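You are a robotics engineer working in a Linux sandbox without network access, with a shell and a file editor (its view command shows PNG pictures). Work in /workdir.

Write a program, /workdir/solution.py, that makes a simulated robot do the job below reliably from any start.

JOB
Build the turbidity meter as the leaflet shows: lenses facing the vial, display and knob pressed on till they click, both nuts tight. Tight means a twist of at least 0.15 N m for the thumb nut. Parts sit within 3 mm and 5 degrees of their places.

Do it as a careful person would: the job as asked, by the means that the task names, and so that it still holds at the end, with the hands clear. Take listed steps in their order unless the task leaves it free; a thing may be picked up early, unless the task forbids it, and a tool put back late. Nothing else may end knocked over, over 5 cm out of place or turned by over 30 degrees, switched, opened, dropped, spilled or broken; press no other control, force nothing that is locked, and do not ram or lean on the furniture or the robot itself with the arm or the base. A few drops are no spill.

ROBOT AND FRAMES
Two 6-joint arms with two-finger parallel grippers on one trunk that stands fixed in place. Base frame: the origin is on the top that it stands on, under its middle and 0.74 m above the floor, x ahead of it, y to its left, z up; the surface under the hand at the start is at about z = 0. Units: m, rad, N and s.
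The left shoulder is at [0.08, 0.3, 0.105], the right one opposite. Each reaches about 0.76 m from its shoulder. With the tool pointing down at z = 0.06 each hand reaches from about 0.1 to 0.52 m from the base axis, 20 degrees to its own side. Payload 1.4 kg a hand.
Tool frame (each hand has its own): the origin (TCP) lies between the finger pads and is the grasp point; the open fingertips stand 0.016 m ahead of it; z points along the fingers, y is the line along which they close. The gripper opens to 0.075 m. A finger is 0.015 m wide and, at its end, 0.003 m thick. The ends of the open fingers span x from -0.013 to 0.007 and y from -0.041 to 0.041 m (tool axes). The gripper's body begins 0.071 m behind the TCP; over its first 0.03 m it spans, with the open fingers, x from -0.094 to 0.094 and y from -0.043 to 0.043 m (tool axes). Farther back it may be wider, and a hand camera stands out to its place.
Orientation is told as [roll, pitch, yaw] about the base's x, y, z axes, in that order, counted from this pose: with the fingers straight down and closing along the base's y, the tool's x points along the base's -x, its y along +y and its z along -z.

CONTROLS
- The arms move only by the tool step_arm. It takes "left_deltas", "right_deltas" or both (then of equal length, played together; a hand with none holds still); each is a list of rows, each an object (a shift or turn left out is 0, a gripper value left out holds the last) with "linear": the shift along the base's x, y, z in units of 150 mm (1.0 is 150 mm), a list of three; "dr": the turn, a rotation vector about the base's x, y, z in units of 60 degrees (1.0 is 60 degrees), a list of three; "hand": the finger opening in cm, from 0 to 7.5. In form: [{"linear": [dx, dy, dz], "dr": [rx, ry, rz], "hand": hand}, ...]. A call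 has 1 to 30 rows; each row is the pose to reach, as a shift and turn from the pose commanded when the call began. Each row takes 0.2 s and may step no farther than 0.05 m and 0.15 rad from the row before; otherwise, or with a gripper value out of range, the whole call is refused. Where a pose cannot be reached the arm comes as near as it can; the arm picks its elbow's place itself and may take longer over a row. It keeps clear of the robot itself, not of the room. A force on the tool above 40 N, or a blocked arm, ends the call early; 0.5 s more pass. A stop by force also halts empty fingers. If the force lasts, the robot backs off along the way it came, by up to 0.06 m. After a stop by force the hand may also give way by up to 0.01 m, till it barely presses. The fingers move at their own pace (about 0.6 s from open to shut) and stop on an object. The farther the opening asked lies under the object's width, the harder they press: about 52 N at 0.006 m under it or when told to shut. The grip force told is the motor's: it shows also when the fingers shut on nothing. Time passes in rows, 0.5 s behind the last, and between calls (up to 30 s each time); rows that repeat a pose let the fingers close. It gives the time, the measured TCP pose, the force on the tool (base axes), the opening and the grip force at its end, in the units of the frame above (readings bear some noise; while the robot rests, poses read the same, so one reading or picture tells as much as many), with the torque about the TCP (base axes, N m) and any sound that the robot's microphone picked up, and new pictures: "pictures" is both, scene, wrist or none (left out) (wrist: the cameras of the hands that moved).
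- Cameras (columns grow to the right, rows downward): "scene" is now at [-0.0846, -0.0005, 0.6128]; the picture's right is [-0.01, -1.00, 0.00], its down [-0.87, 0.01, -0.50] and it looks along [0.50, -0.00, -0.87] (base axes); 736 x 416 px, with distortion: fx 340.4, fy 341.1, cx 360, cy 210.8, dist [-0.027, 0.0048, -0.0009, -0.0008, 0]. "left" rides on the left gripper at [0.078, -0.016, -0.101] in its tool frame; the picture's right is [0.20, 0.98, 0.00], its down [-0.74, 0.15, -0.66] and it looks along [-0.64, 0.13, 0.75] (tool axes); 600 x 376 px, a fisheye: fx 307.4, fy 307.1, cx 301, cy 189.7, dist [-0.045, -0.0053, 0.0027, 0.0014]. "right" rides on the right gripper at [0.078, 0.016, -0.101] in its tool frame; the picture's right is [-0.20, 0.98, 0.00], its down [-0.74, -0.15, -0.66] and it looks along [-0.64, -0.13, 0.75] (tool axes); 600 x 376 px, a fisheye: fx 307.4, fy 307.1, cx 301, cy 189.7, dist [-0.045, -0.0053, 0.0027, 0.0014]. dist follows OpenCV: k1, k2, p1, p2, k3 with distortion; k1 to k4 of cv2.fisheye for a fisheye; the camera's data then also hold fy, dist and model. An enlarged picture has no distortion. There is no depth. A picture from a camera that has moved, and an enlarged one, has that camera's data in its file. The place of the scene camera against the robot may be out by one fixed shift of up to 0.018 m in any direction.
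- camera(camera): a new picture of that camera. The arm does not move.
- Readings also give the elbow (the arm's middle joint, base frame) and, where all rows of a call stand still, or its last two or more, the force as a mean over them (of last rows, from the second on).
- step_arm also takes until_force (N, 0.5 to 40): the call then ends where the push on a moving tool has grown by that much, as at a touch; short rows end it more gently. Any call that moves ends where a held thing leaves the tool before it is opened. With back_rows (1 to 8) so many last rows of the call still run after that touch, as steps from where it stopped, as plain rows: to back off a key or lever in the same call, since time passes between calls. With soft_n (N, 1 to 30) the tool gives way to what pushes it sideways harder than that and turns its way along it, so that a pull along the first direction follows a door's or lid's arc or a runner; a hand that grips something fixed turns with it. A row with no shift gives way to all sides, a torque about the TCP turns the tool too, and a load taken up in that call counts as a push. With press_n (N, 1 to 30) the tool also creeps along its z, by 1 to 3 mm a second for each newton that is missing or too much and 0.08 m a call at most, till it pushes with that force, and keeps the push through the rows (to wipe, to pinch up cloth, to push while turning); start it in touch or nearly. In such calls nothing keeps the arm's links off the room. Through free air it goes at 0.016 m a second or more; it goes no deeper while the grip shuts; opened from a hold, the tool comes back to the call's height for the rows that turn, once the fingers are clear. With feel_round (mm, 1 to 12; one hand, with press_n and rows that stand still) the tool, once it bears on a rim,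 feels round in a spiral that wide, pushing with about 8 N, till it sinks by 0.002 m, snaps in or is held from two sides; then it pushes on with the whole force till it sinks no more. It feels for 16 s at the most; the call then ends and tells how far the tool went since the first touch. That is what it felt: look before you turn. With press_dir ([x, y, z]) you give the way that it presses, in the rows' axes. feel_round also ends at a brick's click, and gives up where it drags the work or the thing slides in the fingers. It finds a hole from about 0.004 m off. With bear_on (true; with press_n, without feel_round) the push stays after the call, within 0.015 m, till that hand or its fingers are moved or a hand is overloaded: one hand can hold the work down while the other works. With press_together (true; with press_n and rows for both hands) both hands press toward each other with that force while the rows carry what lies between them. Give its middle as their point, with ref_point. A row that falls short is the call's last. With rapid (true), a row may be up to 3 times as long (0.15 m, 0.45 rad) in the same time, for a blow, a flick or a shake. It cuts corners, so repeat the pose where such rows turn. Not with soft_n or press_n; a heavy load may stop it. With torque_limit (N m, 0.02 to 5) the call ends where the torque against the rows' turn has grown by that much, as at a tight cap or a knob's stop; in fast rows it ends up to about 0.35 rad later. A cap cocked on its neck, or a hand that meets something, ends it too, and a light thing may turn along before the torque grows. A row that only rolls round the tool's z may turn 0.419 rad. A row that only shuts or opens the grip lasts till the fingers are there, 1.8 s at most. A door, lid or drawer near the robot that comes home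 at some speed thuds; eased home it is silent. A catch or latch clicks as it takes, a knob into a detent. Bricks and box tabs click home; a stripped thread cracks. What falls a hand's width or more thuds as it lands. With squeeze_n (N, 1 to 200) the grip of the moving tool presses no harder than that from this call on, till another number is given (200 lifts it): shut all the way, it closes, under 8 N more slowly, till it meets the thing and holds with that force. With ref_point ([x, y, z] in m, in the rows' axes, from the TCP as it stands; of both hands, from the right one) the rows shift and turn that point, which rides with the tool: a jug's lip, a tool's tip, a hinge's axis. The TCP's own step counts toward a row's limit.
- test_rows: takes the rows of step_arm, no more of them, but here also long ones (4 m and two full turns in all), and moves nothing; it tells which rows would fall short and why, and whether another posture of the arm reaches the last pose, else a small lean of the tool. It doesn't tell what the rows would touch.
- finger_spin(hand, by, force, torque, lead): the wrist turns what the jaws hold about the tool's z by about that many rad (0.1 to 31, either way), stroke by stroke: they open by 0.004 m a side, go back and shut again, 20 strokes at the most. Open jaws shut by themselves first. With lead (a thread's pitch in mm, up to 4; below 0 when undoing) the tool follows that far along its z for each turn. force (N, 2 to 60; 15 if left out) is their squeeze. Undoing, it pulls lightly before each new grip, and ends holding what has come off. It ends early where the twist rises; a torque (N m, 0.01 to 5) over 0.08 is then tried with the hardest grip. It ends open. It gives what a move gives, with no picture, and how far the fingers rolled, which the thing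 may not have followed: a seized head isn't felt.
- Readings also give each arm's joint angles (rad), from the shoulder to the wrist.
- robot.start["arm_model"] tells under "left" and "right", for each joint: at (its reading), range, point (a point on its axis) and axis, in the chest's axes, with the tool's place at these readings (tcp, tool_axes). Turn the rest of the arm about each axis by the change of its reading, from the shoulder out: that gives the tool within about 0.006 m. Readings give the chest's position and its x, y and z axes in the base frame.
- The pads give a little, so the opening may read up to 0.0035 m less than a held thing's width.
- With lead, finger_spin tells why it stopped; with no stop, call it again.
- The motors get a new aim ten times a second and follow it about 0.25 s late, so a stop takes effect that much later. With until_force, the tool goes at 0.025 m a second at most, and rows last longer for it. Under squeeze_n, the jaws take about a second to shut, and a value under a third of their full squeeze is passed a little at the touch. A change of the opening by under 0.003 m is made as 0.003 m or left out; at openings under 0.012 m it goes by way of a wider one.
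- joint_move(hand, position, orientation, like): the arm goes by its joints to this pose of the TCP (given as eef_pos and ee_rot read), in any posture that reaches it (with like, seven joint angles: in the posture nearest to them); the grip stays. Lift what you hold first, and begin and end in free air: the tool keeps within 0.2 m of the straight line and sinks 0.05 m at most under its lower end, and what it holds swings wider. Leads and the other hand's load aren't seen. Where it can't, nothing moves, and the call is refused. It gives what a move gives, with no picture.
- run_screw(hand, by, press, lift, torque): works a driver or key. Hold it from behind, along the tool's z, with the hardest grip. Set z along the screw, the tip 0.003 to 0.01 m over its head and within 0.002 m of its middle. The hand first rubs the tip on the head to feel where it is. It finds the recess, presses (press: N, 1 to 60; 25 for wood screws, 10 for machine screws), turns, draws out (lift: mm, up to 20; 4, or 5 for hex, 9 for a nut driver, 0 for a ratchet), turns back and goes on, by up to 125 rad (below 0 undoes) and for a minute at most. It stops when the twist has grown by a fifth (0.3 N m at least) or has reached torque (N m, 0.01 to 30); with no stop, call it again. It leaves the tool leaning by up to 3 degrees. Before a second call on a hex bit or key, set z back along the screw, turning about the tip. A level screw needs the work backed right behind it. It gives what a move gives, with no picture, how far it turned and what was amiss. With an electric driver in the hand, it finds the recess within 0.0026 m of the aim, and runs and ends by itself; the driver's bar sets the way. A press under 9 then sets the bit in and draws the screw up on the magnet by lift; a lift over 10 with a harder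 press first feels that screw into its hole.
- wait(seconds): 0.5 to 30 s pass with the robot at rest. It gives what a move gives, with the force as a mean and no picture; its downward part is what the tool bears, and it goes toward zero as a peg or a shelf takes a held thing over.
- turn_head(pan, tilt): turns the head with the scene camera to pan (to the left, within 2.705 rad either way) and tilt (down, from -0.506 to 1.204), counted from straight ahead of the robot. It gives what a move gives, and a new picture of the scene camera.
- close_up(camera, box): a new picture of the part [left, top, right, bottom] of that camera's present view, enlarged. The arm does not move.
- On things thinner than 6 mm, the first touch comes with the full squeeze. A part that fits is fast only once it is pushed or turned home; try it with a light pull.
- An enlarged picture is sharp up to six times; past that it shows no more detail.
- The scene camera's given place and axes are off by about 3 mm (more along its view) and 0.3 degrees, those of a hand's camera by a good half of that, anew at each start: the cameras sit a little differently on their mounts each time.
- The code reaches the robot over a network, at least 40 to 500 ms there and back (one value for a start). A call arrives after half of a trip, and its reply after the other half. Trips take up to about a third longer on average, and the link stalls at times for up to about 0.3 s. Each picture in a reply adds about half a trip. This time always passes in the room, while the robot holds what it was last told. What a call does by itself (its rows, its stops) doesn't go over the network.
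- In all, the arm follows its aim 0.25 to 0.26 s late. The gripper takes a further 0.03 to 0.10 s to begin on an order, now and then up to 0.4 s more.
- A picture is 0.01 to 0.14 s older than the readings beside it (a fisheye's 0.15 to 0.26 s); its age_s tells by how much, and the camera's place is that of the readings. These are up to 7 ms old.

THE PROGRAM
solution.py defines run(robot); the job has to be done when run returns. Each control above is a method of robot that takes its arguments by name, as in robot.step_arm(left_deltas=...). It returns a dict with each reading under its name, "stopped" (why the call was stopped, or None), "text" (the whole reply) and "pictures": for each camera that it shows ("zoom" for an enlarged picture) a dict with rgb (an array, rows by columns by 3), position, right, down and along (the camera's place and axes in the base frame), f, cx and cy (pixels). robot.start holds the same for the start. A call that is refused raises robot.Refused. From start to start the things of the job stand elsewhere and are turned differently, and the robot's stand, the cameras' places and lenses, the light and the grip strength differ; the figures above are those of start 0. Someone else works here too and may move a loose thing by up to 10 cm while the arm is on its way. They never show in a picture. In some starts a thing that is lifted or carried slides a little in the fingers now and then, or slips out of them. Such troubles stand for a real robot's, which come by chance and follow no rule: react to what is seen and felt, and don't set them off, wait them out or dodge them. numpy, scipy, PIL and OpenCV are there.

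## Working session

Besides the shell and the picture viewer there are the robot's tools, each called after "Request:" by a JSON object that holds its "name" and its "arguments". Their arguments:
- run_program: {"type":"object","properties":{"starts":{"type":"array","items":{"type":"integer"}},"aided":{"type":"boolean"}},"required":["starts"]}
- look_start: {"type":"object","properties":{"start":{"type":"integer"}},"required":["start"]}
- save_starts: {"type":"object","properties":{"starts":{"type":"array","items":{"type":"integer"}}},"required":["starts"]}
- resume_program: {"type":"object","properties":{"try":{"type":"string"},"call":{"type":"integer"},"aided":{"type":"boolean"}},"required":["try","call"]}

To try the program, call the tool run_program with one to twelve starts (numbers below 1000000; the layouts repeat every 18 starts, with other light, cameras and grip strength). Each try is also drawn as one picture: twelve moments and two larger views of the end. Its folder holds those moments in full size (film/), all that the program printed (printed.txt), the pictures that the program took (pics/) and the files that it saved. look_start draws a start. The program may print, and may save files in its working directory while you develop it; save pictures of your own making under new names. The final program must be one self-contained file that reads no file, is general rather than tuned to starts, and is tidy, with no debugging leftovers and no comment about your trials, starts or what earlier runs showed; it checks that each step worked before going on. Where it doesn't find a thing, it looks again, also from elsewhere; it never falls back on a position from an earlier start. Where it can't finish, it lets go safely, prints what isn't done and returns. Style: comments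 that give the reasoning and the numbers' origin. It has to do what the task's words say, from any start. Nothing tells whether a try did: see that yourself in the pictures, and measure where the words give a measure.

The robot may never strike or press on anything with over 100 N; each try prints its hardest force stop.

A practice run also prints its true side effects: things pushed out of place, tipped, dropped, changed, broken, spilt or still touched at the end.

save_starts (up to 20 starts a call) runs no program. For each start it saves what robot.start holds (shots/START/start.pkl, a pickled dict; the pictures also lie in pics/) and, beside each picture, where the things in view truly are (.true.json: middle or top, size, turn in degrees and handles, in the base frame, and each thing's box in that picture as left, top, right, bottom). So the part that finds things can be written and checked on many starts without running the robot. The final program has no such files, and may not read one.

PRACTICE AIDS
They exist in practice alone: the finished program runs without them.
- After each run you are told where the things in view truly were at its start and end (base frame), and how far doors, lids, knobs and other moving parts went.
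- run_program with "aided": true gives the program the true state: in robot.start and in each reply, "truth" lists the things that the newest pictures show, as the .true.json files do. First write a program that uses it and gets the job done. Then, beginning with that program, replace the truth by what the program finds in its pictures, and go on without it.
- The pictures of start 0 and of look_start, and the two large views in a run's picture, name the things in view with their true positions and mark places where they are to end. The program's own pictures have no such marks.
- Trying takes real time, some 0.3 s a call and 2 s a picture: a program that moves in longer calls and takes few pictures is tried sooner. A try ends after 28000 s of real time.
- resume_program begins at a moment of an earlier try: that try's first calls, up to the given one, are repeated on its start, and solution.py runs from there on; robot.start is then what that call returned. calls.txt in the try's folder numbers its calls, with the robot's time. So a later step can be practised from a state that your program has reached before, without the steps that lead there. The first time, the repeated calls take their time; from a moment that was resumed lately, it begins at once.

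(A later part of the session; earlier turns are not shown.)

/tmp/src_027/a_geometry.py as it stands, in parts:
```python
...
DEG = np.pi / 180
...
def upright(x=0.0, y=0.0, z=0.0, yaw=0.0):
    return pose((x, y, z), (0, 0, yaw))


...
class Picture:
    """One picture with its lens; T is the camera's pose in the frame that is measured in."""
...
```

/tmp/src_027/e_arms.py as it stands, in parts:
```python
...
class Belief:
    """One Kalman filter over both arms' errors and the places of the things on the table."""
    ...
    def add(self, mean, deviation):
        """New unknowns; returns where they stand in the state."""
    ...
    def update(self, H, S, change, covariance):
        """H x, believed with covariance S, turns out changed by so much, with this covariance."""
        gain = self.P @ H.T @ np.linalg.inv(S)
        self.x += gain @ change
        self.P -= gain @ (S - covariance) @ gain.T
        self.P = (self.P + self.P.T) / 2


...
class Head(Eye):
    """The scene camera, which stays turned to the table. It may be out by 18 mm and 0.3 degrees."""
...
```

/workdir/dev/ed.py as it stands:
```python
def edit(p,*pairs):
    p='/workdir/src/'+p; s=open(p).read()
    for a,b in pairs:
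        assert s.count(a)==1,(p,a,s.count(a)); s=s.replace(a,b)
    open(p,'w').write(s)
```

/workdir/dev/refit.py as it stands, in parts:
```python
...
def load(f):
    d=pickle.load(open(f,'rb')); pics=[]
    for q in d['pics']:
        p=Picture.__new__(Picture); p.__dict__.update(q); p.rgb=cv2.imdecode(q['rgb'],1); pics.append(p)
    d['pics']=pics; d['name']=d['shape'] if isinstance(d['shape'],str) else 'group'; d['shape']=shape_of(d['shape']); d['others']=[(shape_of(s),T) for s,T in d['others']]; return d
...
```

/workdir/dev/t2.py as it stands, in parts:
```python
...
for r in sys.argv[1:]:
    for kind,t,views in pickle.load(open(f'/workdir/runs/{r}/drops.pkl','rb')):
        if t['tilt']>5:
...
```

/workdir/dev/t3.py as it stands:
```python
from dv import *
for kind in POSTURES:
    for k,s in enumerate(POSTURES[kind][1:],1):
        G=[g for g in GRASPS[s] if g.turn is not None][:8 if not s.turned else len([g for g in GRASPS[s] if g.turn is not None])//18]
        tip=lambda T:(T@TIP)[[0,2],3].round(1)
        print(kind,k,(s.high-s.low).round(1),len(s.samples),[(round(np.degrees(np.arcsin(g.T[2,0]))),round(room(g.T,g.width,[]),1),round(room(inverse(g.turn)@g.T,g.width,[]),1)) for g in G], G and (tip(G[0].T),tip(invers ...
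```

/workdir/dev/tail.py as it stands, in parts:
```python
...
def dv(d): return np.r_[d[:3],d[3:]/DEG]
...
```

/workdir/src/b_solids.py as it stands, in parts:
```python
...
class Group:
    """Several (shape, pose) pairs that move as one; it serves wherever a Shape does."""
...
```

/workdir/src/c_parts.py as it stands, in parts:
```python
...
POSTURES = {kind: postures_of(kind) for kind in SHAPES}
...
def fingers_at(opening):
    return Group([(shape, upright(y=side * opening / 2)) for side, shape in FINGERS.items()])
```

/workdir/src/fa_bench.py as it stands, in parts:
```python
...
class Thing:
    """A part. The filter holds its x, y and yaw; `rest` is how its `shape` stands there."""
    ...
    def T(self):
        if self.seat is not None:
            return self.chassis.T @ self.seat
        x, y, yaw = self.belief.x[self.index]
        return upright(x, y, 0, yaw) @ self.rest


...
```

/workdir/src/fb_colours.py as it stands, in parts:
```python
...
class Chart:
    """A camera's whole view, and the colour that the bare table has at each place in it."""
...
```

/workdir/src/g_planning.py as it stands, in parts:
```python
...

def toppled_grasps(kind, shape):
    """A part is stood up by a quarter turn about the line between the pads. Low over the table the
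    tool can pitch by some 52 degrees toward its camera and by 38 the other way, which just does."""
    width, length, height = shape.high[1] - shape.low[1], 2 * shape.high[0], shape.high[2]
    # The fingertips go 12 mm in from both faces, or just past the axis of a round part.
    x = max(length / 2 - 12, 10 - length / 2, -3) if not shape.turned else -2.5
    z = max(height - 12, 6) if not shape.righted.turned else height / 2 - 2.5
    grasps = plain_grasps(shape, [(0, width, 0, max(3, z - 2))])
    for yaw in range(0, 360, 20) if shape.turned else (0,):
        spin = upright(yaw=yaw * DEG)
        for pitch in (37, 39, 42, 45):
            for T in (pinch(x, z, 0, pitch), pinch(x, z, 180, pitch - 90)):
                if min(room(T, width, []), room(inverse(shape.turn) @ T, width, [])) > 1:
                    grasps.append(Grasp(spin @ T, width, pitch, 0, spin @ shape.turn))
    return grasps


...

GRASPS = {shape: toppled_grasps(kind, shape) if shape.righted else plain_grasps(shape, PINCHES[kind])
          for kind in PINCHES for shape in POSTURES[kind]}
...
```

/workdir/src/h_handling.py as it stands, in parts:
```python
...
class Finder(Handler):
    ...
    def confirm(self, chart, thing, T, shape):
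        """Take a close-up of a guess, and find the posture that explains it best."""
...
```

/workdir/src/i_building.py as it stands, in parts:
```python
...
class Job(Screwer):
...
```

```bash
cd /workdir/dev; python3 - <<'E'
from ed import edit
edit('g_planning.py',
('''    # The fingertips go 12 mm in from both faces, or just past the axis of a round part.
    x = max(length / 2 - 12, 10 - length / 2, -3) if not shape.turned else -2.5
    z = max(height - 12, 6) if not shape.righted.turned else height / 2 - 2.5
''','''    # The fingertips go 11 mm in from two faces, or just past the axis of a round part, but they
    # stay high enough over the table, before and after.
    x = -1 if shape.turned else max(length / 2 - 11, 10 - length / 2)
    z = height / 2 - 1 if shape.righted.turned else max(height - 11, 6.5)
'''),
("(37, 39, 42, 45)","(37, 38, 39, 42, 45)"),
("def toppled_grasps(kind, shape):","def toppled_grasps(shape):"),
("toppled_grasps(kind, shape) if","toppled_grasps(shape) if"))
E
python3 t3.py | sed 's/np.float64//g; s/array//g' | grep -E "^(nut|knob|lamp 1|display 5)"
cat > t4.py <<'E'
# identification on the saved drop pictures
from offline import *
import offline
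def P(d):
    p=Picture.__new__(Picture); p.__dict__.update(d); p.pyramid={}; return p
class E(Eye):
    fingers=Group([])
    def __init__(s,belief,tool,whole,zoom,side):
        s.belief=belief; s.mount=tool; s.whole,s.zoom=P(whole),P(zoom); s.lens=s.whole; s.side=side
        s.index=belief.add(np.zeros(6),np.repeat([2 if side!='scene' else 4,0.3*DEG],3))
        if side!='scene': s.fingers=fingers_at(75)
    tool=Head.tool; sensitivity=Head.sensitivity
    def photo(s,points=None): return s.whole if points is None else s.zoom
out=[]
import dv
def say(*a): out.append(a)
dv.say=say
for r in sys.argv[1:]:
    for kind,t,views in pickle.load(open(f'/workdir/runs/{r}/drops.pkl','rb')):
        if len(POSTURES[kind])==1: continue
        for k,(tool,whole,zoom) in enumerate(views):
            b=Job.__new__(Job); b.belief=Belief(); b.arms=[]; b.clutter=[]
            b.chassis=Thing(b.belief,'chassis',None); th=Thing(b.belief,kind,b.chassis); th.seen=True; b.things=[b.chassis,th]
            eye=E(b.belief,tool,whole,zoom,'scene' if k==0 else 'hand'); c=1000*np.array(t['centre'])
            out.clear(); t0=time.time(); b.confirm(Chart(eye,c*[1,1,0]),th,upright(*c[:2]),th.shape)
            J=[f"{a[3]:.2f}"+(f"+{a[4]:.2f}" if len(a)>4 else '     ') for a in out if 'JUDGE' in a[0]]
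            print(f"{kind:8s}{t['tilt']:4d}",eye.side[0],'->',POSTURES[kind].index(th.shape),'LOST' if th.lost else '    ',' '.join(J),(th.T[:2,3]-c[:2]).round(0),f'{time.time()-t0:.1f}s')
E
python3 t4.py 028_start2 028_start8
```

```text
lamp 1 [33.  20.   8.2] 460 [(37, (1.6), 8), (-52, (1.5), 8), (-51, (4.1), 8), (-48, (5.5), (6.4))] (([5.5, 6.5]), ([-0., 22.]))
display 5 [30.  34.  14.1] 600 [(37, (1.6), 8), (-52, (1.5), 8), (-51, (4.1), 8), (-48, (5.5), (3.3))] (([4. , 6.5]), ([ 0.5, 19. ]))
nut 1 [18.  23.9 23.9] 458 [(37, (6.1), (2.3)), (-53, (3.3), (5.1)), (38, (3.9), (5.0)), (-52, (5.9), (3.0)), (39, (1.7), (7.6))] (([ 1., 11.]), ([ 1., 10.]))
nut 2 [23.9 23.9 18. ] 458 [(37, (2.1), (3.3)), (-52, (2.0), (3.9)), (-51, (4.6), (1.7))] (([-1.,  7.]), ([ 2., 11.]))
knob 1 [17.  18.9 18.9] 342 [(37, (3.6), (2.3)), (38, (1.4), (5.0)), (-52, (3.4), (3.0))] (([1.5, 8.5]), ([ 1., 10.]))
knob 2 [18.9 18.9 17. ] 342 [(-52, (1.5), (1.4))] (([-1. ,  6.5]), ([2. , 8.4]))
lamp      90 s -> 1      0.80+0.23 0.96+0.76 0.82+0.59 0.92+0.29 0.91+0.30 0.78+0.21 [-3. -1.] 2.2s
lamp      90 h -> 1      0.82+0.22 0.95+0.66 0.75+0.25 0.87+0.21 0.87+0.14 0.86+0.24 [-2.  0.] 2.0s
lamp      90 h -> 1      0.84+0.37 0.93+0.66 0.77+0.55 0.83+0.59 0.83+0.60 0.88+0.33 [0. 0.] 1.9s
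beam      90 s -> 2      0.73+0.29 0.84+0.63 0.94+0.91 0.75+0.20 0.73+0.40 0.77+0.28 [-0. -3.] 1.9s
beam      90 h -> 2      0.80+0.13 0.77+0.55 0.89+0.85 0.81+0.14 0.81+0.06 0.84+0.16 [ 1. -2.] 1.9s
beam      90 h -> 2      0.69+0.32 0.80+0.53 0.95+0.85 0.71+0.20 0.69+0.14 0.77+0.33 [-0. -2.] 2.1s
scatter    0 s -> 0      0.95+0.97 0.78+0.27 0.76+0.29 0.77+0.23 0.78+0.61 0.92+0.66 [-0. -3.] 1.7s
scatter    0 h -> 0      0.92+0.85 0.68+0.16 0.62+0.13 0.83+0.55 0.83+0.27 0.88+0.59 [ 0. -2.] 1.7s
scatter    0 h -> 0      0.93+0.80 0.61+0.11 0.57+0.10 0.83+0.27 0.83+0.27 0.89+0.59 [ 0. -1.] 2.0s
display    0 s -> 0      0.93+0.95 0.60+0.24 0.60+0.24 0.56+0.21 0.56+0.21 0.65+0.63 [-1. -0.] 1.5s
display    0 h -> 0      0.85+0.96 0.50      0.52      0.49      0.49      0.47      [ 1. -1.] 0.8s
display    0 h -> 0      0.88+0.87 0.53      0.53      0.51      0.51      0.48      [ 1. -1.] 0.8s
nut      180 s -> 2      0.87+0.66 0.88+0.69 0.90+0.80 [-5.  1.] 0.3s
nut      180 h -> 2      0.93+0.62 0.92+0.37 0.94+0.67 [0. 0.] 0.3s
nut      180 h -> 2      0.92+0.60 0.90+0.38 0.93+0.63 [ 0. -1.] 0.3s
nut        0 s -> 0      0.96+0.84 0.92+0.51 0.92+0.60 [-0. -1.] 0.3s
nut        0 h -> 0      0.97+0.76 0.93+0.34 0.94+0.61 [ 0. -0.] 0.3s
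nut        0 h -> 0      0.97+0.76 0.92+0.33 0.93+0.25 [ 0. -2.] 0.3s
vial       0 s -> 0      0.85+0.88 0.65+0.23 0.40      [-5. -1.] 0.3s
vial       0 h -> 1 LOST 0.39      0.71+0.20 0.48      [-2. 13.] 0.3s
vial       0 h -> 0 LOST 0.91+0.27 0.64+0.19 0.15      [-2.  0.] 0.3s
knob       0 s -> 0      0.98+0.95 0.85+0.73 0.83+0.82 [-3.  1.] 0.3s
knob       0 h -> 0      0.97+0.90 0.71+0.35 0.69+0.74 [ 0. -0.] 0.3s
knob       0 h -> 0      0.96+0.88 0.78+0.32 0.75+0.71 [2. 0.] 0.3s
hood       0 s -> 0      0.98+0.95 0.97+0.55 0.86+0.66 [-2. -1.] 0.3s
hood       0 h -> 0      0.98+0.77 0.94+0.18 0.84+0.48 [-0.  0.] 0.3s
hood       0 h -> 0      0.98+0.78 0.95+0.21 0.84+0.51 [-0. -1.] 0.3s
lamp       0 s -> 0      0.93+0.97 0.75+0.30 0.69+0.26 0.75+0.57 0.74+0.22 0.86+0.68 [-2.  2.] 1.8s
lamp       0 h -> 0      0.95+0.95 0.78+0.17 0.73+0.17 0.80+0.33 0.80+0.39 0.90+0.67 [-1.  3.] 2.1s
lamp       0 h -> 0      0.92+0.96 0.64+0.27 0.68+0.23 0.65+0.13 0.65+0.17 0.81+0.63 [-2.  3.] 2.0s
beam      90 s -> 1      0.79+0.24 0.96+0.76 0.87+0.60 0.87+0.29 0.86+0.24 0.78+0.22 [-1.  0.] 2.0s
beam      90 h -> 1      0.81+0.16 0.95+0.65 0.83+0.52 0.85+0.22 0.85+0.19 0.83+0.22 [0. 2.] 1.7s
beam      90 h -> 1      0.86+0.25 0.94+0.64 0.83+0.57 0.85+0.30 0.85+0.27 0.86+0.18 [ 1. -0.] 1.5s
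scatter    0 s -> 0      0.93+0.96 0.68+0.23 0.63+0.20 0.78+0.56 0.79+0.63 0.90+0.68 [-0. -0.] 1.6s
scatter    0 h -> 0      0.82+0.75 0.60+0.16 0.56+0.14 0.75+0.36 0.75+0.32 0.81+0.52 [-1. -1.] 2.0s
scatter    0 h -> 0      0.92+0.89 0.64+0.18 0.58+0.15 0.80+0.30 0.80+0.58 0.87+0.63 [-1. -0.] 1.7s
display   90 s -> 2      0.52      0.96+0.83 0.96+0.83 0.95+0.69 0.95+0.69 0.82+0.23 [2. 1.] 1.1s
display   90 h -> 2      0.47      0.88+0.65 0.89+0.77 0.86+0.53 0.85+0.49 0.69+0.33 [-0. -1.] 1.4s
display   90 h -> 1      0.47      0.95+0.69 0.95+0.69 0.95+0.55 0.95+0.55 0.80+0.14 [0. 0.] 1.3s
nut        0 s -> 0      0.97+0.85 0.92+0.43 0.93+0.70 [-2. -1.] 0.3s
nut        0 h -> 0      0.96+0.76 0.92+0.33 0.92+0.19 [ 0. -0.] 0.3s
nut        0 h -> 0      0.97+0.78 0.93+0.30 0.94+0.64 [-1. -1.] 0.3s
nut       90 s -> 1      0.89+0.31 0.92+0.70 0.89+0.28 [-1.  1.] 0.3s
nut       90 h -> 1      0.75+0.30 0.85+0.78 0.79+0.35 [-1.  0.] 0.4s
nut       90 h -> 1      0.84+0.28 0.93+0.63 0.86+0.29 [-2. -0.] 0.3s
vial       0 s -> 0      0.85+0.51 0.68+0.33 0.51      [-4. -4.] 0.3s
vial       0 h -> 0 LOST 0.81+0.40 0.76+0.27 0.37      [0. 2.] 0.3s
vial       0 h -> 0      0.89+0.82 0.75+0.20 0.26      [-0. -1.] 0.3s
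knob       0 s -> 0      0.97+0.94 0.83+0.45 0.79+0.81 [-2.  0.] 0.3s
knob       0 h -> 0      0.97+0.90 0.80+0.29 0.77+0.74 [-1.  1.] 0.3s
knob       0 h -> 0      0.96+0.87 0.80+0.34 0.77+0.69 [-0. -1.] 0.3s
hood       0 s -> 0      0.98+0.95 0.97+0.50 0.85+0.67 [-0. -1.] 0.3s
hood       0 h -> 0      0.96+0.81 0.92+0.14 0.75+0.55 [ 1. -0.] 0.3s
hood       0 h -> 0      0.98+0.83 0.94+0.23 0.82+0.54 [ 0. -1.] 0.3s
```

```bash
cd /workdir; wc -l src/*.py; ls dev; cat src/a_geometry.py src/b_solids.py
```

```text
   158 src/a_geometry.py
   222 src/b_solids.py
   171 src/c_parts.py
   161 src/d_fitting.py
   296 src/e_arms.py
   161 src/fa_bench.py
    89 src/fb_colours.py
   334 src/g_planning.py
   223 src/h_handling.py
   411 src/i_building.py
  2226 total
build.sh
calan.py
calan2.py
calan3.py
calfit.py
ck.py
dv.py
e1.py
e2.py
e3.py
e4.py
e5.py
e6.py
e7.py
e8.py
e9.py
ed.py
ffit.py
ffit2.py
hand.py
leaf.py
leaflets.pkl
mfit.py
offline.py
only.py
pal.py
plantest.py
rect.py
refit.py
resume.txt
sheet.py
show.py
sum.sh
t1.py
t2.py
t3.py
t4.py
tail.py
why.py
widetest.py
xlib.py
import itertools
import re

import cv2
import numpy as np
from scipy.ndimage import gaussian_filter
from scipy.spatial import ConvexHull
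from scipy.spatial.transform import Rotation

cv2.setNumThreads(1)

# ----------------------------------------------------------------------------
# Geometry. Lengths are in mm and poses are 4 x 4 matrices. A small change of a
# pose is a 6-vector: a shift, and a turn about the pose's own origin, both in
# the parent's axes.
# ----------------------------------------------------------------------------

DEG = np.pi / 180
EYE = np.eye(4)
UP = np.array([0.0, 0.0, 1.0])


def pose(xyz=(0, 0, 0), turn=(0, 0, 0)):
    T = np.eye(4)
    T[:3, :3] = cv2.Rodrigues(np.array(turn, float))[0]
    T[:3, 3] = xyz
    return T


def upright(x=0.0, y=0.0, z=0.0, yaw=0.0):
    return pose((x, y, z), (0, 0, yaw))


def inverse(T):
    out = np.eye(4)
    out[:3, :3] = T[:3, :3].T
    out[:3, 3] = -T[:3, :3].T @ T[:3, 3]
    return out


def apply(T, points):
    return np.asarray(points, float) @ T[:3, :3].T + T[:3, 3]


def changed(T, change):
    out = pose(T[:3, 3] + change[:3], change[3:])
    out[:3, :3] = out[:3, :3] @ T[:3, :3]
    return out


def difference(A, B):
    """The change that takes pose B to pose A."""
    turn = Rotation.from_matrix(A[:3, :3] @ B[:3, :3].T).as_rotvec()
    return np.r_[A[:3, 3] - B[:3, 3], turn]


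def raised(T, height):
    return upright(z=height) @ T


def yaw_of(T):
    return np.arctan2(T[1, 0] - T[0, 1], T[0, 0] + T[1, 1])


def tilt_of(T):
    return np.arccos(np.clip(T[2, 2], -1, 1))


def wrap(angle):
    return (angle + np.pi) % (2 * np.pi) - np.pi


def norm(v):
    return np.linalg.norm(v, axis=-1)


def unit(v):
    return v / (norm(v)[..., None] + 1e-12)


def dot(a, b):
    return (a * b).sum(-1)


def skew(v):
    return np.array([[0, -v[2], v[1]], [v[2], 0, -v[0]], [-v[1], v[0], 0]])


def spread(shift, turn, axes=EYE):
    """Covariance of a pose from its deviations (mm, degrees) along the given axes."""
    S = np.kron(np.eye(2), axes[:3, :3]) * np.r_[np.ones(3) * shift, np.ones(3) * turn * DEG]
    return S @ S.T


def camera_pose(data):
    T = np.eye(4)
    axes = np.array([data['right'], data['down'], data['along']], float).T
    T[:3, :3] = Rotation.from_matrix(axes).as_matrix()
    T[:3, 3] = 1000 * np.array(data['position'])
    return T


class Picture:
    """One picture with its lens; T is the camera's pose in the frame that is measured in."""

    def __init__(self, data, T):
        self.T = T
        self.rgb = np.asarray(data['rgb'])
        self.f = np.array([data['f'], data.get('fy', data['f'])])
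        # Pixel centres lie half a pixel inside the picture's corner.
        self.centre = np.array([data['cx'], data['cy']]) - 0.5
        self.model = data.get('model')
        self.dist = data.get('dist')
        self.size = np.array(self.rgb.shape[1::-1])
        self.pyramid = {}

    @property
    def eye(self):
        return self.T[:3, 3]

    def project(self, points):
        q = (points - self.eye) @ self.T[:3, :3]
        if self.model == 'fisheye':
            r = norm(q[..., :2])[..., None] + 1e-9
            a = np.minimum(np.arctan2(r, q[..., 2:]), 1.5)
            x = q[..., :2] / r * a * np.polyval(np.r_[self.dist[::-1], 1], a * a)
        else:
            x = q[..., :2] / np.maximum(q[..., 2:], 1.0)
            if self.model:
                k1, k2, p1, p2 = self.dist[:4]
                r2 = np.minimum(dot(x, x), 4.0)[..., None]
                p = np.array([p2, p1])
                x = x * (1 + k1 * r2 + k2 * r2 * r2 + 2 * dot(x, p)[..., None]) + r2 * p
        return x * self.f + self.centre

    def shows(self, pixels, margin=2):
        return np.all((pixels > margin) & (pixels < self.size - 1 - margin), -1)

    def pixel_size(self, point):
        return norm(point - self.eye) / self.f[0]

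    def box_round(self, points, margin=4):
        """The close_up box that holds these points."""
        pixels = self.project(np.asarray(points))
        low = np.clip(pixels.min(0) - margin, 0, self.size - 20)
        high = np.clip(pixels.max(0) + margin, low + 20, self.size)
        return [int(v) for v in np.r_[low, high]]

    def colours(self, pixels, level=0):
        """Colours at these (rows, columns, 2) pixels, the picture halved `level` times."""
        if level not in self.pyramid:
            image = cv2.GaussianBlur(self.rgb.astype(np.float32), (0, 0), 0.7)
            for _ in range(level):
                image = cv2.pyrDown(image)
            self.pyramid[level] = image
        at = (pixels / 2 ** level).astype(np.float32)
        return cv2.remap(self.pyramid[level], at, None, cv2.INTER_LINEAR,
                         borderMode=cv2.BORDER_REPLICATE)


# ----------------------------------------------------------------------------
# Solid models. A part is a few convex solids with holes. Rays cast at them tell
# which edges a camera sees and which colours to expect on either side.
# ----------------------------------------------------------------------------

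DARK = 12.0  # added to grey levels before the logarithm, to keep grain in black parts small
TABLE = np.log(np.array([200.0, 162.0, 120.0]) + DARK)


class Solid:
    """`paint` is the colour of an upward face and of a wall, by a table of colour TABLE."""

    def __init__(self, paint, fillet=0.0, holes=(), traced=True):
        self.rgb, self.paint = paint, np.log(np.array(paint, float) + DARK)
        self.fillet, self.holes, self.traced = fillet, holes, traced

    def moved(self, T):
        holes = [hole.moved(T) for hole in self.holes]
        return type(self)(*self.measures(T), self.rgb, fillet=self.fillet, holes=holes)

    def hit(self, origin, rays):
        """Distance along each ray (inf for a miss) and the colour met there."""
        near, far, flat = self.span(origin, rays)
        colour = self.paint[1 - flat]
        for hole in self.holes:
            enter, leave, _ = hole.span(origin, rays)
            through = (enter - 0.05 <= near) & (near < leave)
            near = np.where(through, leave, near)
            colour[through] = hole.paint[1]
        return np.where((near < far - 1e-3) & (near > 0), near, np.inf), colour


class Prism(Solid):
    """The convex hull of some corners."""

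    def __init__(self, corners, paint, **more):
        super().__init__(paint, **more)
        self.corners = np.array(corners, float)
        planes = ConvexHull(self.corners).equations
        self.planes = planes[np.unique(planes.round(5), axis=0, return_index=True)[1]]

    def measures(self, T):
        return [apply(T, self.corners)]

    def span(self, origin, rays):
        slope = rays @ self.planes[:, :3].T + 1e-12
        t = -(self.planes[:, :3] @ origin + self.planes[:, 3]) / slope
        enter = np.where(slope < 0, t, -np.inf)
        near, far = enter.max(1), np.where(slope > 0, t, np.inf).min(1)
        return np.where(near < far, near, np.inf), far, self.planes[enter.argmax(1), 2] > 0.7

    def distance(self, points):
        return (points @ self.planes[:, :3].T + self.planes[:, 3]).max(1)

    def edges(self, step):
        on = np.abs(self.corners @ self.planes[:, :3].T + self.planes[:, 3]) < 1e-3
        for i, j in itertools.combinations(range(len(self.corners)), 2):
            faces = self.planes[on[i] & on[j], :3]
            A, B = self.corners[i], self.corners[j]
            if len(faces) == 2 and norm(B - A) > 1.0:
                n = max(1, round(norm(B - A) / step))
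                # Corners are rounded, so the samples keep away from them.
                share = (np.arange(n) + 1) / (n + 1)
                yield A + np.outer(share, B - A), unit(B - A), faces[0], faces[1], self.fillet, 0


class Cylinder(Solid):
    """Stands on the origin of the frame T."""

    def __init__(self, T, radius, height, paint, **more):
        super().__init__(paint, **more)
        self.T, self.radius, self.height = T, radius, height
        self.corners = apply(T, [(radius * np.cos(a), radius * np.sin(a), z)
                                 for a in np.arange(8) * np.pi / 4 for z in (0, height)])

    def measures(self, T):
        return T @ self.T, self.radius, self.height

    def span(self, origin, rays):
        o, d = (origin - self.T[:3, 3]) @ self.T[:3, :3], rays @ self.T[:3, :3] + 1e-12
        a, b = dot(d[:, :2], d[:, :2]), d[:, :2] @ o[:2]
        square = b * b - a * (o[:2] @ o[:2] - self.radius ** 2)
        root = np.sqrt(np.maximum(square, 0))
        low, high = -o[2] / d[:, 2], (self.height - o[2]) / d[:, 2]
        cap, wall = np.minimum(low, high), (-b - root) / a
        near, far = np.maximum(cap, wall), np.minimum(np.maximum(low, high), (root - b) / a)
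        outward = (o[:2] + wall[:, None] * d[:, :2]) / self.radius
        upward = np.where(cap > wall, abs(self.T[2, 2]), outward @ self.T[2, :2])
        return np.where((square > 0) & (near < far), near, np.inf), far, upward > 0.7

    def distance(self, points):
        q = (points - self.T[:3, 3]) @ self.T[:3, :3]
        return np.maximum(norm(q[:, :2]) - self.radius, np.maximum(-q[:, 2], q[:, 2] - self.height))

    def edges(self, step):
        R = self.T[:3, :3]
        count = max(12, round(2 * np.pi * self.radius / step))
        angles = np.arange(count) * 2 * np.pi / count
        out = np.stack([np.cos(angles), np.sin(angles), 0 * angles], 1) @ R.T
        for z, side in ((self.height, 1), (0, -1)):
            rim = self.T[:3, 3] + z * R[:, 2] + self.radius * out
            yield rim, np.cross(R[:, 2], out), side * R[:, 2], out, self.fillet, 0
        # The wall is four upright edges, each rounded with the whole radius.
        n = int(self.height / step)
        axis = self.T[:3, 3] + np.outer((np.arange(n) + 1) / (n + 1) * self.height, R[:, 2])
        for i, j in itertools.product((1, -1), repeat=2):
            a, b = i * R[:, 0], j * R[:, 1]
            yield axis + self.radius * (a + b), R[:, 2], a, b, self.radius, 1


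def box(x, y, length, width, z0, z1, paint, **more):
    corners = itertools.product((x - length / 2, x + length / 2),
                                (y - width / 2, y + width / 2), (z0, z1))
    return Prism(list(corners), paint, **more)


def disc(x, y, diameter, z0, z1, paint, **more):
    return Cylinder(upright(x, y, z0), diameter / 2, z1 - z0, paint, **more)


class Shape:
    """The solids of one part, with points every `step` mm along their edges. A pale one, of
    glass or white and often in shade, may be lighter or darker than what lies behind it. A
    turned one, as from a lathe, looks the same at any yaw."""

    righted = turn = None  # if it has toppled: the shape that it fell from, and how that lies in it

    def __init__(self, solids, step, pale=False, turned=False):
        self.solids, self.step, self.pale, self.turned = solids, step, pale, turned
        # The share of its edges that a true match shows at the least; bare wood gives up to 0.25.
        self.sure = 0.35 if pale else 0.5
        self.corners = np.vstack([s.corners for s in solids])
        self.low, self.high = self.corners.min(0), self.corners.max(0)
        self.middle = (self.low + self.high) / 2
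        self.reach = norm(self.corners - self.middle).max() + 1
        rows = [np.hstack([np.broadcast_to(column, (len(edge[0]), np.shape(column)[-1]))
                           for column in edge[:4] + ([edge[4]], [edge[5]], [piece is not solid])])
                for solid in solids for piece in (solid, *solid.holes) if piece.traced
                for edge in piece.edges(step)]
        self.samples = np.vstack(rows) if rows else np.zeros((0, 15))

    def toppled(self, yaw=0, turned=False):
        """This shape after a yaw in degrees and a quarter turn that lays its top toward +x."""
        T = pose(turn=(0, np.pi / 2, 0)) @ upright(yaw=yaw * DEG)
        corners = apply(T, self.corners)
        T[:3, 3] = -(corners.min(0) + corners.max(0))[0] / 2, 0, -corners[:, 2].min()
        shape = Shape([solid.moved(T) for solid in self.solids], self.step, self.pale, turned)
        shape.righted, shape.turn = self, T
        return shape

    def edges_from(self, eye):
        """Per sample: the sharp edge, where its rounding shows, its way, if it faces the eye, how
        vague it is (on a rounded crease, the light decides where it appears), and if it is pale."""
        sharp, along, a, b = (self.samples[:, i:i + 3] for i in (0, 3, 6, 9))
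        fillet, wall, hollow = self.samples[:, 12:13], *(self.samples[:, 13:].T > 0)
        core = sharp - fillet * (a + b)
        sight = eye - core
        sight -= dot(sight, along)[:, None] * along
        # The ray that grazes a rounding touches it a little toward the eye.
        graze = fillet / norm(sight)[:, None]
        sight = unit(sight)
        fa, fb = dot(a, sight)[:, None], dot(b, sight)[:, None]
        outline = fa * fb < 0
        normal = np.where(outline, unit(np.abs(fb) * a + np.abs(fa) * b) + graze * sight, a + b)
        shown = core + fillet * unit(normal)
        facing = outline[:, 0] | (~wall & (hollow | (fa[:, 0] > 0)))
        vague = np.where(outline, 0, 0.5 * fillet)[:, 0]
        return np.where(wall[:, None], shown, sharp), shown, along, facing, vague, np.full(len(a), self.pale)


def cast(things, eye, rays):
    """Distance and colour that each ray meets among (shape, pose) pairs; else the table's."""
    depth, colour = np.full(len(rays), np.inf), np.tile(TABLE, (len(rays), 1))
    for shape, T in unpacked(things):
        origin, local = (eye - T[:3, 3]) @ T[:3, :3], rays @ T[:3, :3]
        to_middle = shape.middle - origin
        near = np.flatnonzero(to_middle @ to_middle - (local @ to_middle) ** 2 < shape.reach ** 2)
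        for solid in shape.solids if len(near) else ():
            t, paint = solid.hit(origin, local[near])
            first = t < depth[near]
            depth[near[first]], colour[near[first]] = t[first], paint[first]
    return depth, colour


class Group:
    """Several (shape, pose) pairs that move as one; it serves wherever a Shape does."""

    turned = False

    def __init__(self, members):
        self.members = members
        self.corners = np.vstack([apply(T, shape.corners) for shape, T in members] or [np.zeros(3)])
        self.middle = (self.corners.min(0) + self.corners.max(0)) / 2
        self.reach = norm(self.corners - self.middle).max() + 1

    def edges_from(self, eye):
        parts = []
        for shape, T in self.members:
            sharp, shown, along, *rest = shape.edges_from(apply(inverse(T), eye))
            parts.append((apply(T, sharp), apply(T, shown), along @ T[:3, :3].T, *rest))
        return [np.concatenate(column) for column in zip(*parts)]


def unpacked(things):
    for shape, T in things:
        if isinstance(shape, Group):
            yield from unpacked((member, T @ place) for member, place in shape.members)
        else:
            yield shape, T


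def clearance(points, things, far=40.0):
    """The least distance from these points to the things, or `far` if that is less."""
    least = far
    for shape, T in unpacked(things):
        local = (points - T[:3, 3]) @ T[:3, :3]
        local = local[np.all((local > shape.low - least) & (local < shape.high + least), 1)]
        if len(local):
            least = max(0.0, min(least, *(solid.distance(local).min() for solid in shape.solids)))
    return least
```

```bash
cd /workdir; cat src/c_parts.py
```

```text
# ----------------------------------------------------------------------------
# The meter's parts, measured in close-ups. Each stands on its origin, with its
# axes as they lie in the finished meter (front: -y).
# ----------------------------------------------------------------------------

BLACK = ((64, 59, 57), (44, 38, 33))
PIT = ((18, 16, 14),) * 2
WHITE = ((250, 234, 215), (180, 156, 134))
RED = ((215, 70, 58), (166, 60, 45))
GREEN = ((73, 150, 85), (58, 100, 50))
BLUE = ((64, 110, 180), (58, 74, 115))
GREY = ((160, 150, 148), (100, 92, 88))
STEEL = ((165, 148, 130), (110, 102, 90))
BRASS = ((167, 116, 33), (150, 95, 30))
ORANGE = ((245, 126, 46), (180, 95, 45))
GOLD = ((235, 190, 65),) * 2
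CONTACT = ((200, 160, 65), (140, 105, 45))
LAMP_GLASS = ((245, 220, 150), (207, 180, 125))
SENSOR_GLASS = ((30, 26, 24), (80, 64, 48))
NAVY = ((70, 88, 140), (62, 64, 92))


def mark(x, y, length, width, z, paint):
    return box(x, y, length, width, z, z + 0.05, paint)


def chassis_solids():
    def rim(x, length, width, wall, top, paint):
        return box(x, 0, length + 2 * wall, width + 2 * wall, 12, top, paint, fillet=0.5,
                   holes=[box(x, 0, length, width, 12, top, paint)])
    return [box(0, 0, 204, 60, 0, 12, GREY, fillet=1.0), box(0, -30, 100, 0.1, 2, 11, (BLACK[1],) * 2),
            rim(-48, 59, 47, 2, 16.5, GREY), rim(18, 61, 45, 2, 16.5, GREY),
            rim(68, 25.2, 43.2, 1.8, 19.2, BLACK),
            *(mark(68, y, 8, 5, 12, GOLD) for y in (-12, 12)),
            *(disc(x, 0, 6, 12, 64, STEEL, fillet=1.2) for x in (-91, 91))]


def block_solids():
    holes = [disc(0, -6, 26.6, 3, 19, PIT), box(0, 15.03, 21.15, 9.1, 3, 19, PIT),
             *(box(x, -6, 9.1, 21.15, 3, 19, PIT) for x in (-21.07, 21.07))]
    return [box(0, 0, 58, 46, 0, 19, BLACK, fillet=0.55, holes=holes),
            mark(-21.07, -19.9, 7.33, 4.12, 19, RED), mark(21.07, -19.9, 7.33, 4.12, 19, GREEN),
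            mark(-15.65, 15.02, 7.23, 7.23, 19, BLUE)]


def card_solids(paint, glass):
    face = pose((0, -4.05, 22.9), (np.pi / 2, 0, 0))
    arrow = [(x, y, z) for x, y in ((-4.1, 2.27), (4.1, 2.27), (0, -3.33)) for z in (33, 33.05)]
    return [box(0, 0, 20, 8.1, 0, 33, paint, fillet=1.55), Prism(arrow, WHITE),
            Cylinder(face, 7.03, 0.05, (WHITE[0], (200, 175, 152))), Cylinder(face, 4.2, 0.1, glass),
            *(box(x, 4.05, 2.2, 0.1, 2.8, 9.8, CONTACT, traced=False) for x in (-5, 0, 5))]


def board_solids():
    return [box(0, 0, 60, 44, 0, 7, ((215, 200, 178), (190, 172, 158)), fillet=0.7),
            mark(0, 0, 58.5, 42.5, 7, ((42, 94, 54),) * 2),
            box(-10, 0, 30, 14, 7, 19.7, BLACK, fillet=0.5),
            box(-10, 0, 22, 1, 19.7, 26, BRASS, traced=False),
            box(19.5, 0, 13, 13, 7, 17.5, (STEEL[0], (28, 72, 35)), fillet=0.3),
            disc(19.5, 0, 9.1, 17.5, 39.5, STEEL), disc(19.5, 0, 6, 39.5, 49, STEEL, fillet=1.0),
            box(-15, 14.5, 9.8, 6.9, 7, 9.5, BLACK), box(-14, -14.5, 15.8, 6.8, 7, 9.5, BLACK),
            disc(18, -14, 6, 7, 14.6, NAVY)]


def display_solids():
    return [box(0, 0, 33.8, 29.8, 0, 6.8, BLACK, fillet=0.5), box(0, 0, 34, 30, 6.8, 14, NAVY, fillet=0.95),
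            mark(0, 3.48, 31.1, 20.1, 14, ((191, 196, 150),) * 2), mark(0, -11.05, 26.15, 4.17, 14, GOLD)]


def cover_solids():
    cut = (WHITE[1], (130, 115, 100))
    holes = [disc(-91, 0, 7.7, 36, 39, cut), disc(91, 0, 7.7, 36, 39, cut), disc(37.5, 0, 11.15, 36, 39, cut),
             box(8, 0, 35, 31, 36, 39, cut), disc(-48, -6, 26.7, 36, 39, cut)]
    return [box(0, 0, 204, 60, 36, 39, WHITE, fillet=1.0, holes=holes),
            box(0, 0, 204, 60, 0, 36, ((90, 72, 52), WHITE[1]), fillet=1.0),
            disc(-48, -6, 33, 39, 46, BLACK, fillet=0.5, holes=[disc(-48, -6, 27.5, 39, 46, (BLACK[1],) * 2)]),
            box(0, -30, 198, 0.1, 24, 30, NAVY)]


def nut_solids():
    thread = ((55, 27, 2),) * 2
    return [disc(0, 0, 23.9, 7.8, 18, BRASS, fillet=0.4, holes=[disc(0, 0, 6.6, 7.8, 18, thread)]),
            disc(0, 0, 14, 0, 7.8, BRASS, traced=False, holes=[disc(0, 0, 6.6, 0, 7.8, thread, traced=False)])]


SHAPES = {
    'chassis': Shape(chassis_solids(), 3),
    'block': Shape(block_solids(), 1.5),
    'lamp': Shape(card_solids(RED, LAMP_GLASS), 1.2),
    'beam': Shape(card_solids(GREEN, SENSOR_GLASS), 1.2),
    'scatter': Shape(card_solids(BLUE, SENSOR_GLASS), 1.2),
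    'board': Shape(board_solids(), 1.5),
    'battery': Shape([box(0, 0, 24, 42, 0, 22, ORANGE, fillet=1.4)], 1.5),
    'display': Shape(display_solids(), 1.5),
    'cover': Shape(cover_solids(), 3, pale=True),
    'nut': Shape(nut_solids(), 1, turned=True),
    'knob': Shape([disc(0, 0, 18.9, 0, 17, BLACK, fillet=1.6, holes=[disc(0, 0, 6.4, 0, 9, PIT, traced=False)]),
                   disc(0, 0, 12.85, 17, 17.05, RED)], 1, turned=True),
    'vial': Shape([disc(0, 0, 24.2, 0, 51, ((164, 135, 101),) * 2),
                   disc(0, 0, 24.8, 51, 62, ((233, 219, 204), (212, 186, 162)), fillet=0.7)],
                  1.2, pale=True, turned=True),
    'hood': Shape([disc(0, 0, 40, 0, 34, BLACK, fillet=1.5, holes=[disc(0, 0, 34.5, 0, 31, PIT, traced=False)])],
                  1.5, turned=True),
}
ROUND = [kind for kind, shape in SHAPES.items() if shape.turned]


def postures_of(kind):
    """The ways in which a part may come to rest after a fall. The flat, heavy ones stay upright."""
    shape = SHAPES[kind]
    if kind in ('chassis', 'block', 'battery', 'board', 'cover'):
        return [shape]
    sides = [shape.toppled(yaw) for yaw in ((0,) if shape.turned else (90, 270, 0, 180))]
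    return [shape, *sides, sides[0].toppled(turned=shape.turned)]


POSTURES = {kind: postures_of(kind) for kind in SHAPES}
PIN = Shape([disc(0, 0, 6, -16, 0, STEEL, fillet=1.1)], 0.6)  # the end of a stud or of the knob's shaft
# An A3 sheet on a stand, leaning back along its x; the origin is the middle of its foot.
LEAFLET = Shape([Prism([(x, y, z) for x, z in ((0, 0), (140, 265), (193, 0)) for y in (-210, 210)],
                       ((225, 210, 195),) * 2)], 6)


class Seat:
    """Where a part belongs: its `places` on the `carrier`. On its way down it meets a tight fit at
    each of the heights `gates` over them; from the height `free` on it clears everything. Left
    alone, it comes to rest at the height `rest`."""

    def __init__(self, carrier, places, gates, free=0, rest=0):
        self.carrier, self.places, self.gates, self.rest = carrier, places, gates, rest
        self.free = max(gates[0], free)


SEATS = {
    'block': Seat('chassis', [upright(-48, 0, 12)], [4.5]),
    'lamp': Seat('block', [upright(-21.07, -6, 3, np.pi / 2)], [16]),
    'beam': Seat('block', [upright(21.07, -6, 3, -np.pi / 2)], [16]),
    'scatter': Seat('block', [upright(0, 15.03, 3)], [16]),
    'battery': Seat('chassis', [upright(68, 0, 12), upright(68, 0, 12, np.pi)], [7.2]),
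    'board': Seat('chassis', [upright(18, 0, 12)], [4.5]),
    'display': Seat('board', [upright(-10, 0, 19.7)], [6.3], rest=3),
    'cover': Seat('chassis', [upright(0, 0, 12)], [16], free=52),
    'nut': Seat('chassis', [upright(-91, 0, 51), upright(91, 0, 51)], [13], rest=6),
    'vial': Seat('block', [upright(0, -6, 3)], [43, 16]),
    'knob': Seat('board', [upright(19.5, 0, 40)], [9], rest=3),
    'hood': Seat('cover', [upright(-48, -6, 39)], [7], free=26),
}
# The leaflet's steps 2 to 9; step 1 is the bare chassis.
STEPS = ('block', 'lamp', 'beam', 'scatter', 'battery', 'board', 'display', 'cover', 'nut', 'nut',
         'vial', 'knob', 'hood')
CLICKING = ('display', 'knob')


def finger_shape(side):
    """A finger whose pad lies in the plane y = 0 of the tool; rows are z, front, back, pad, two widths."""
    sections = [[(x, side * y, z) for x, y in ((front, pad), (back, pad), (front, thick), (back, thin))]
                for z, front, back, pad, thick, thin in (
                    (16, 4.1, -3.7, 0.3, 2.2, 2.2), (13, 6.9, -6.8, 0.3, 2.6, 2.6),
                    (2, 6.9, -16.7, 0.3, 4.5, 3.3), (-16, 6.9, -30.3, 0.8, 8.0, 3.8),
                    (-56, 6.9, -71, 2.8, 25.2, 5.8))]
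    paint = ((62, 52, 48),) * 2
    return Shape([Prism(sum(sections[:4], []), paint), Prism(sum(sections[3:], []), paint)], 1.5)


FINGERS = {side: finger_shape(side) for side in (1, -1)}


def fingers_at(opening):
    return Group([(shape, upright(y=side * opening / 2)) for side, shape in FINGERS.items()])
```

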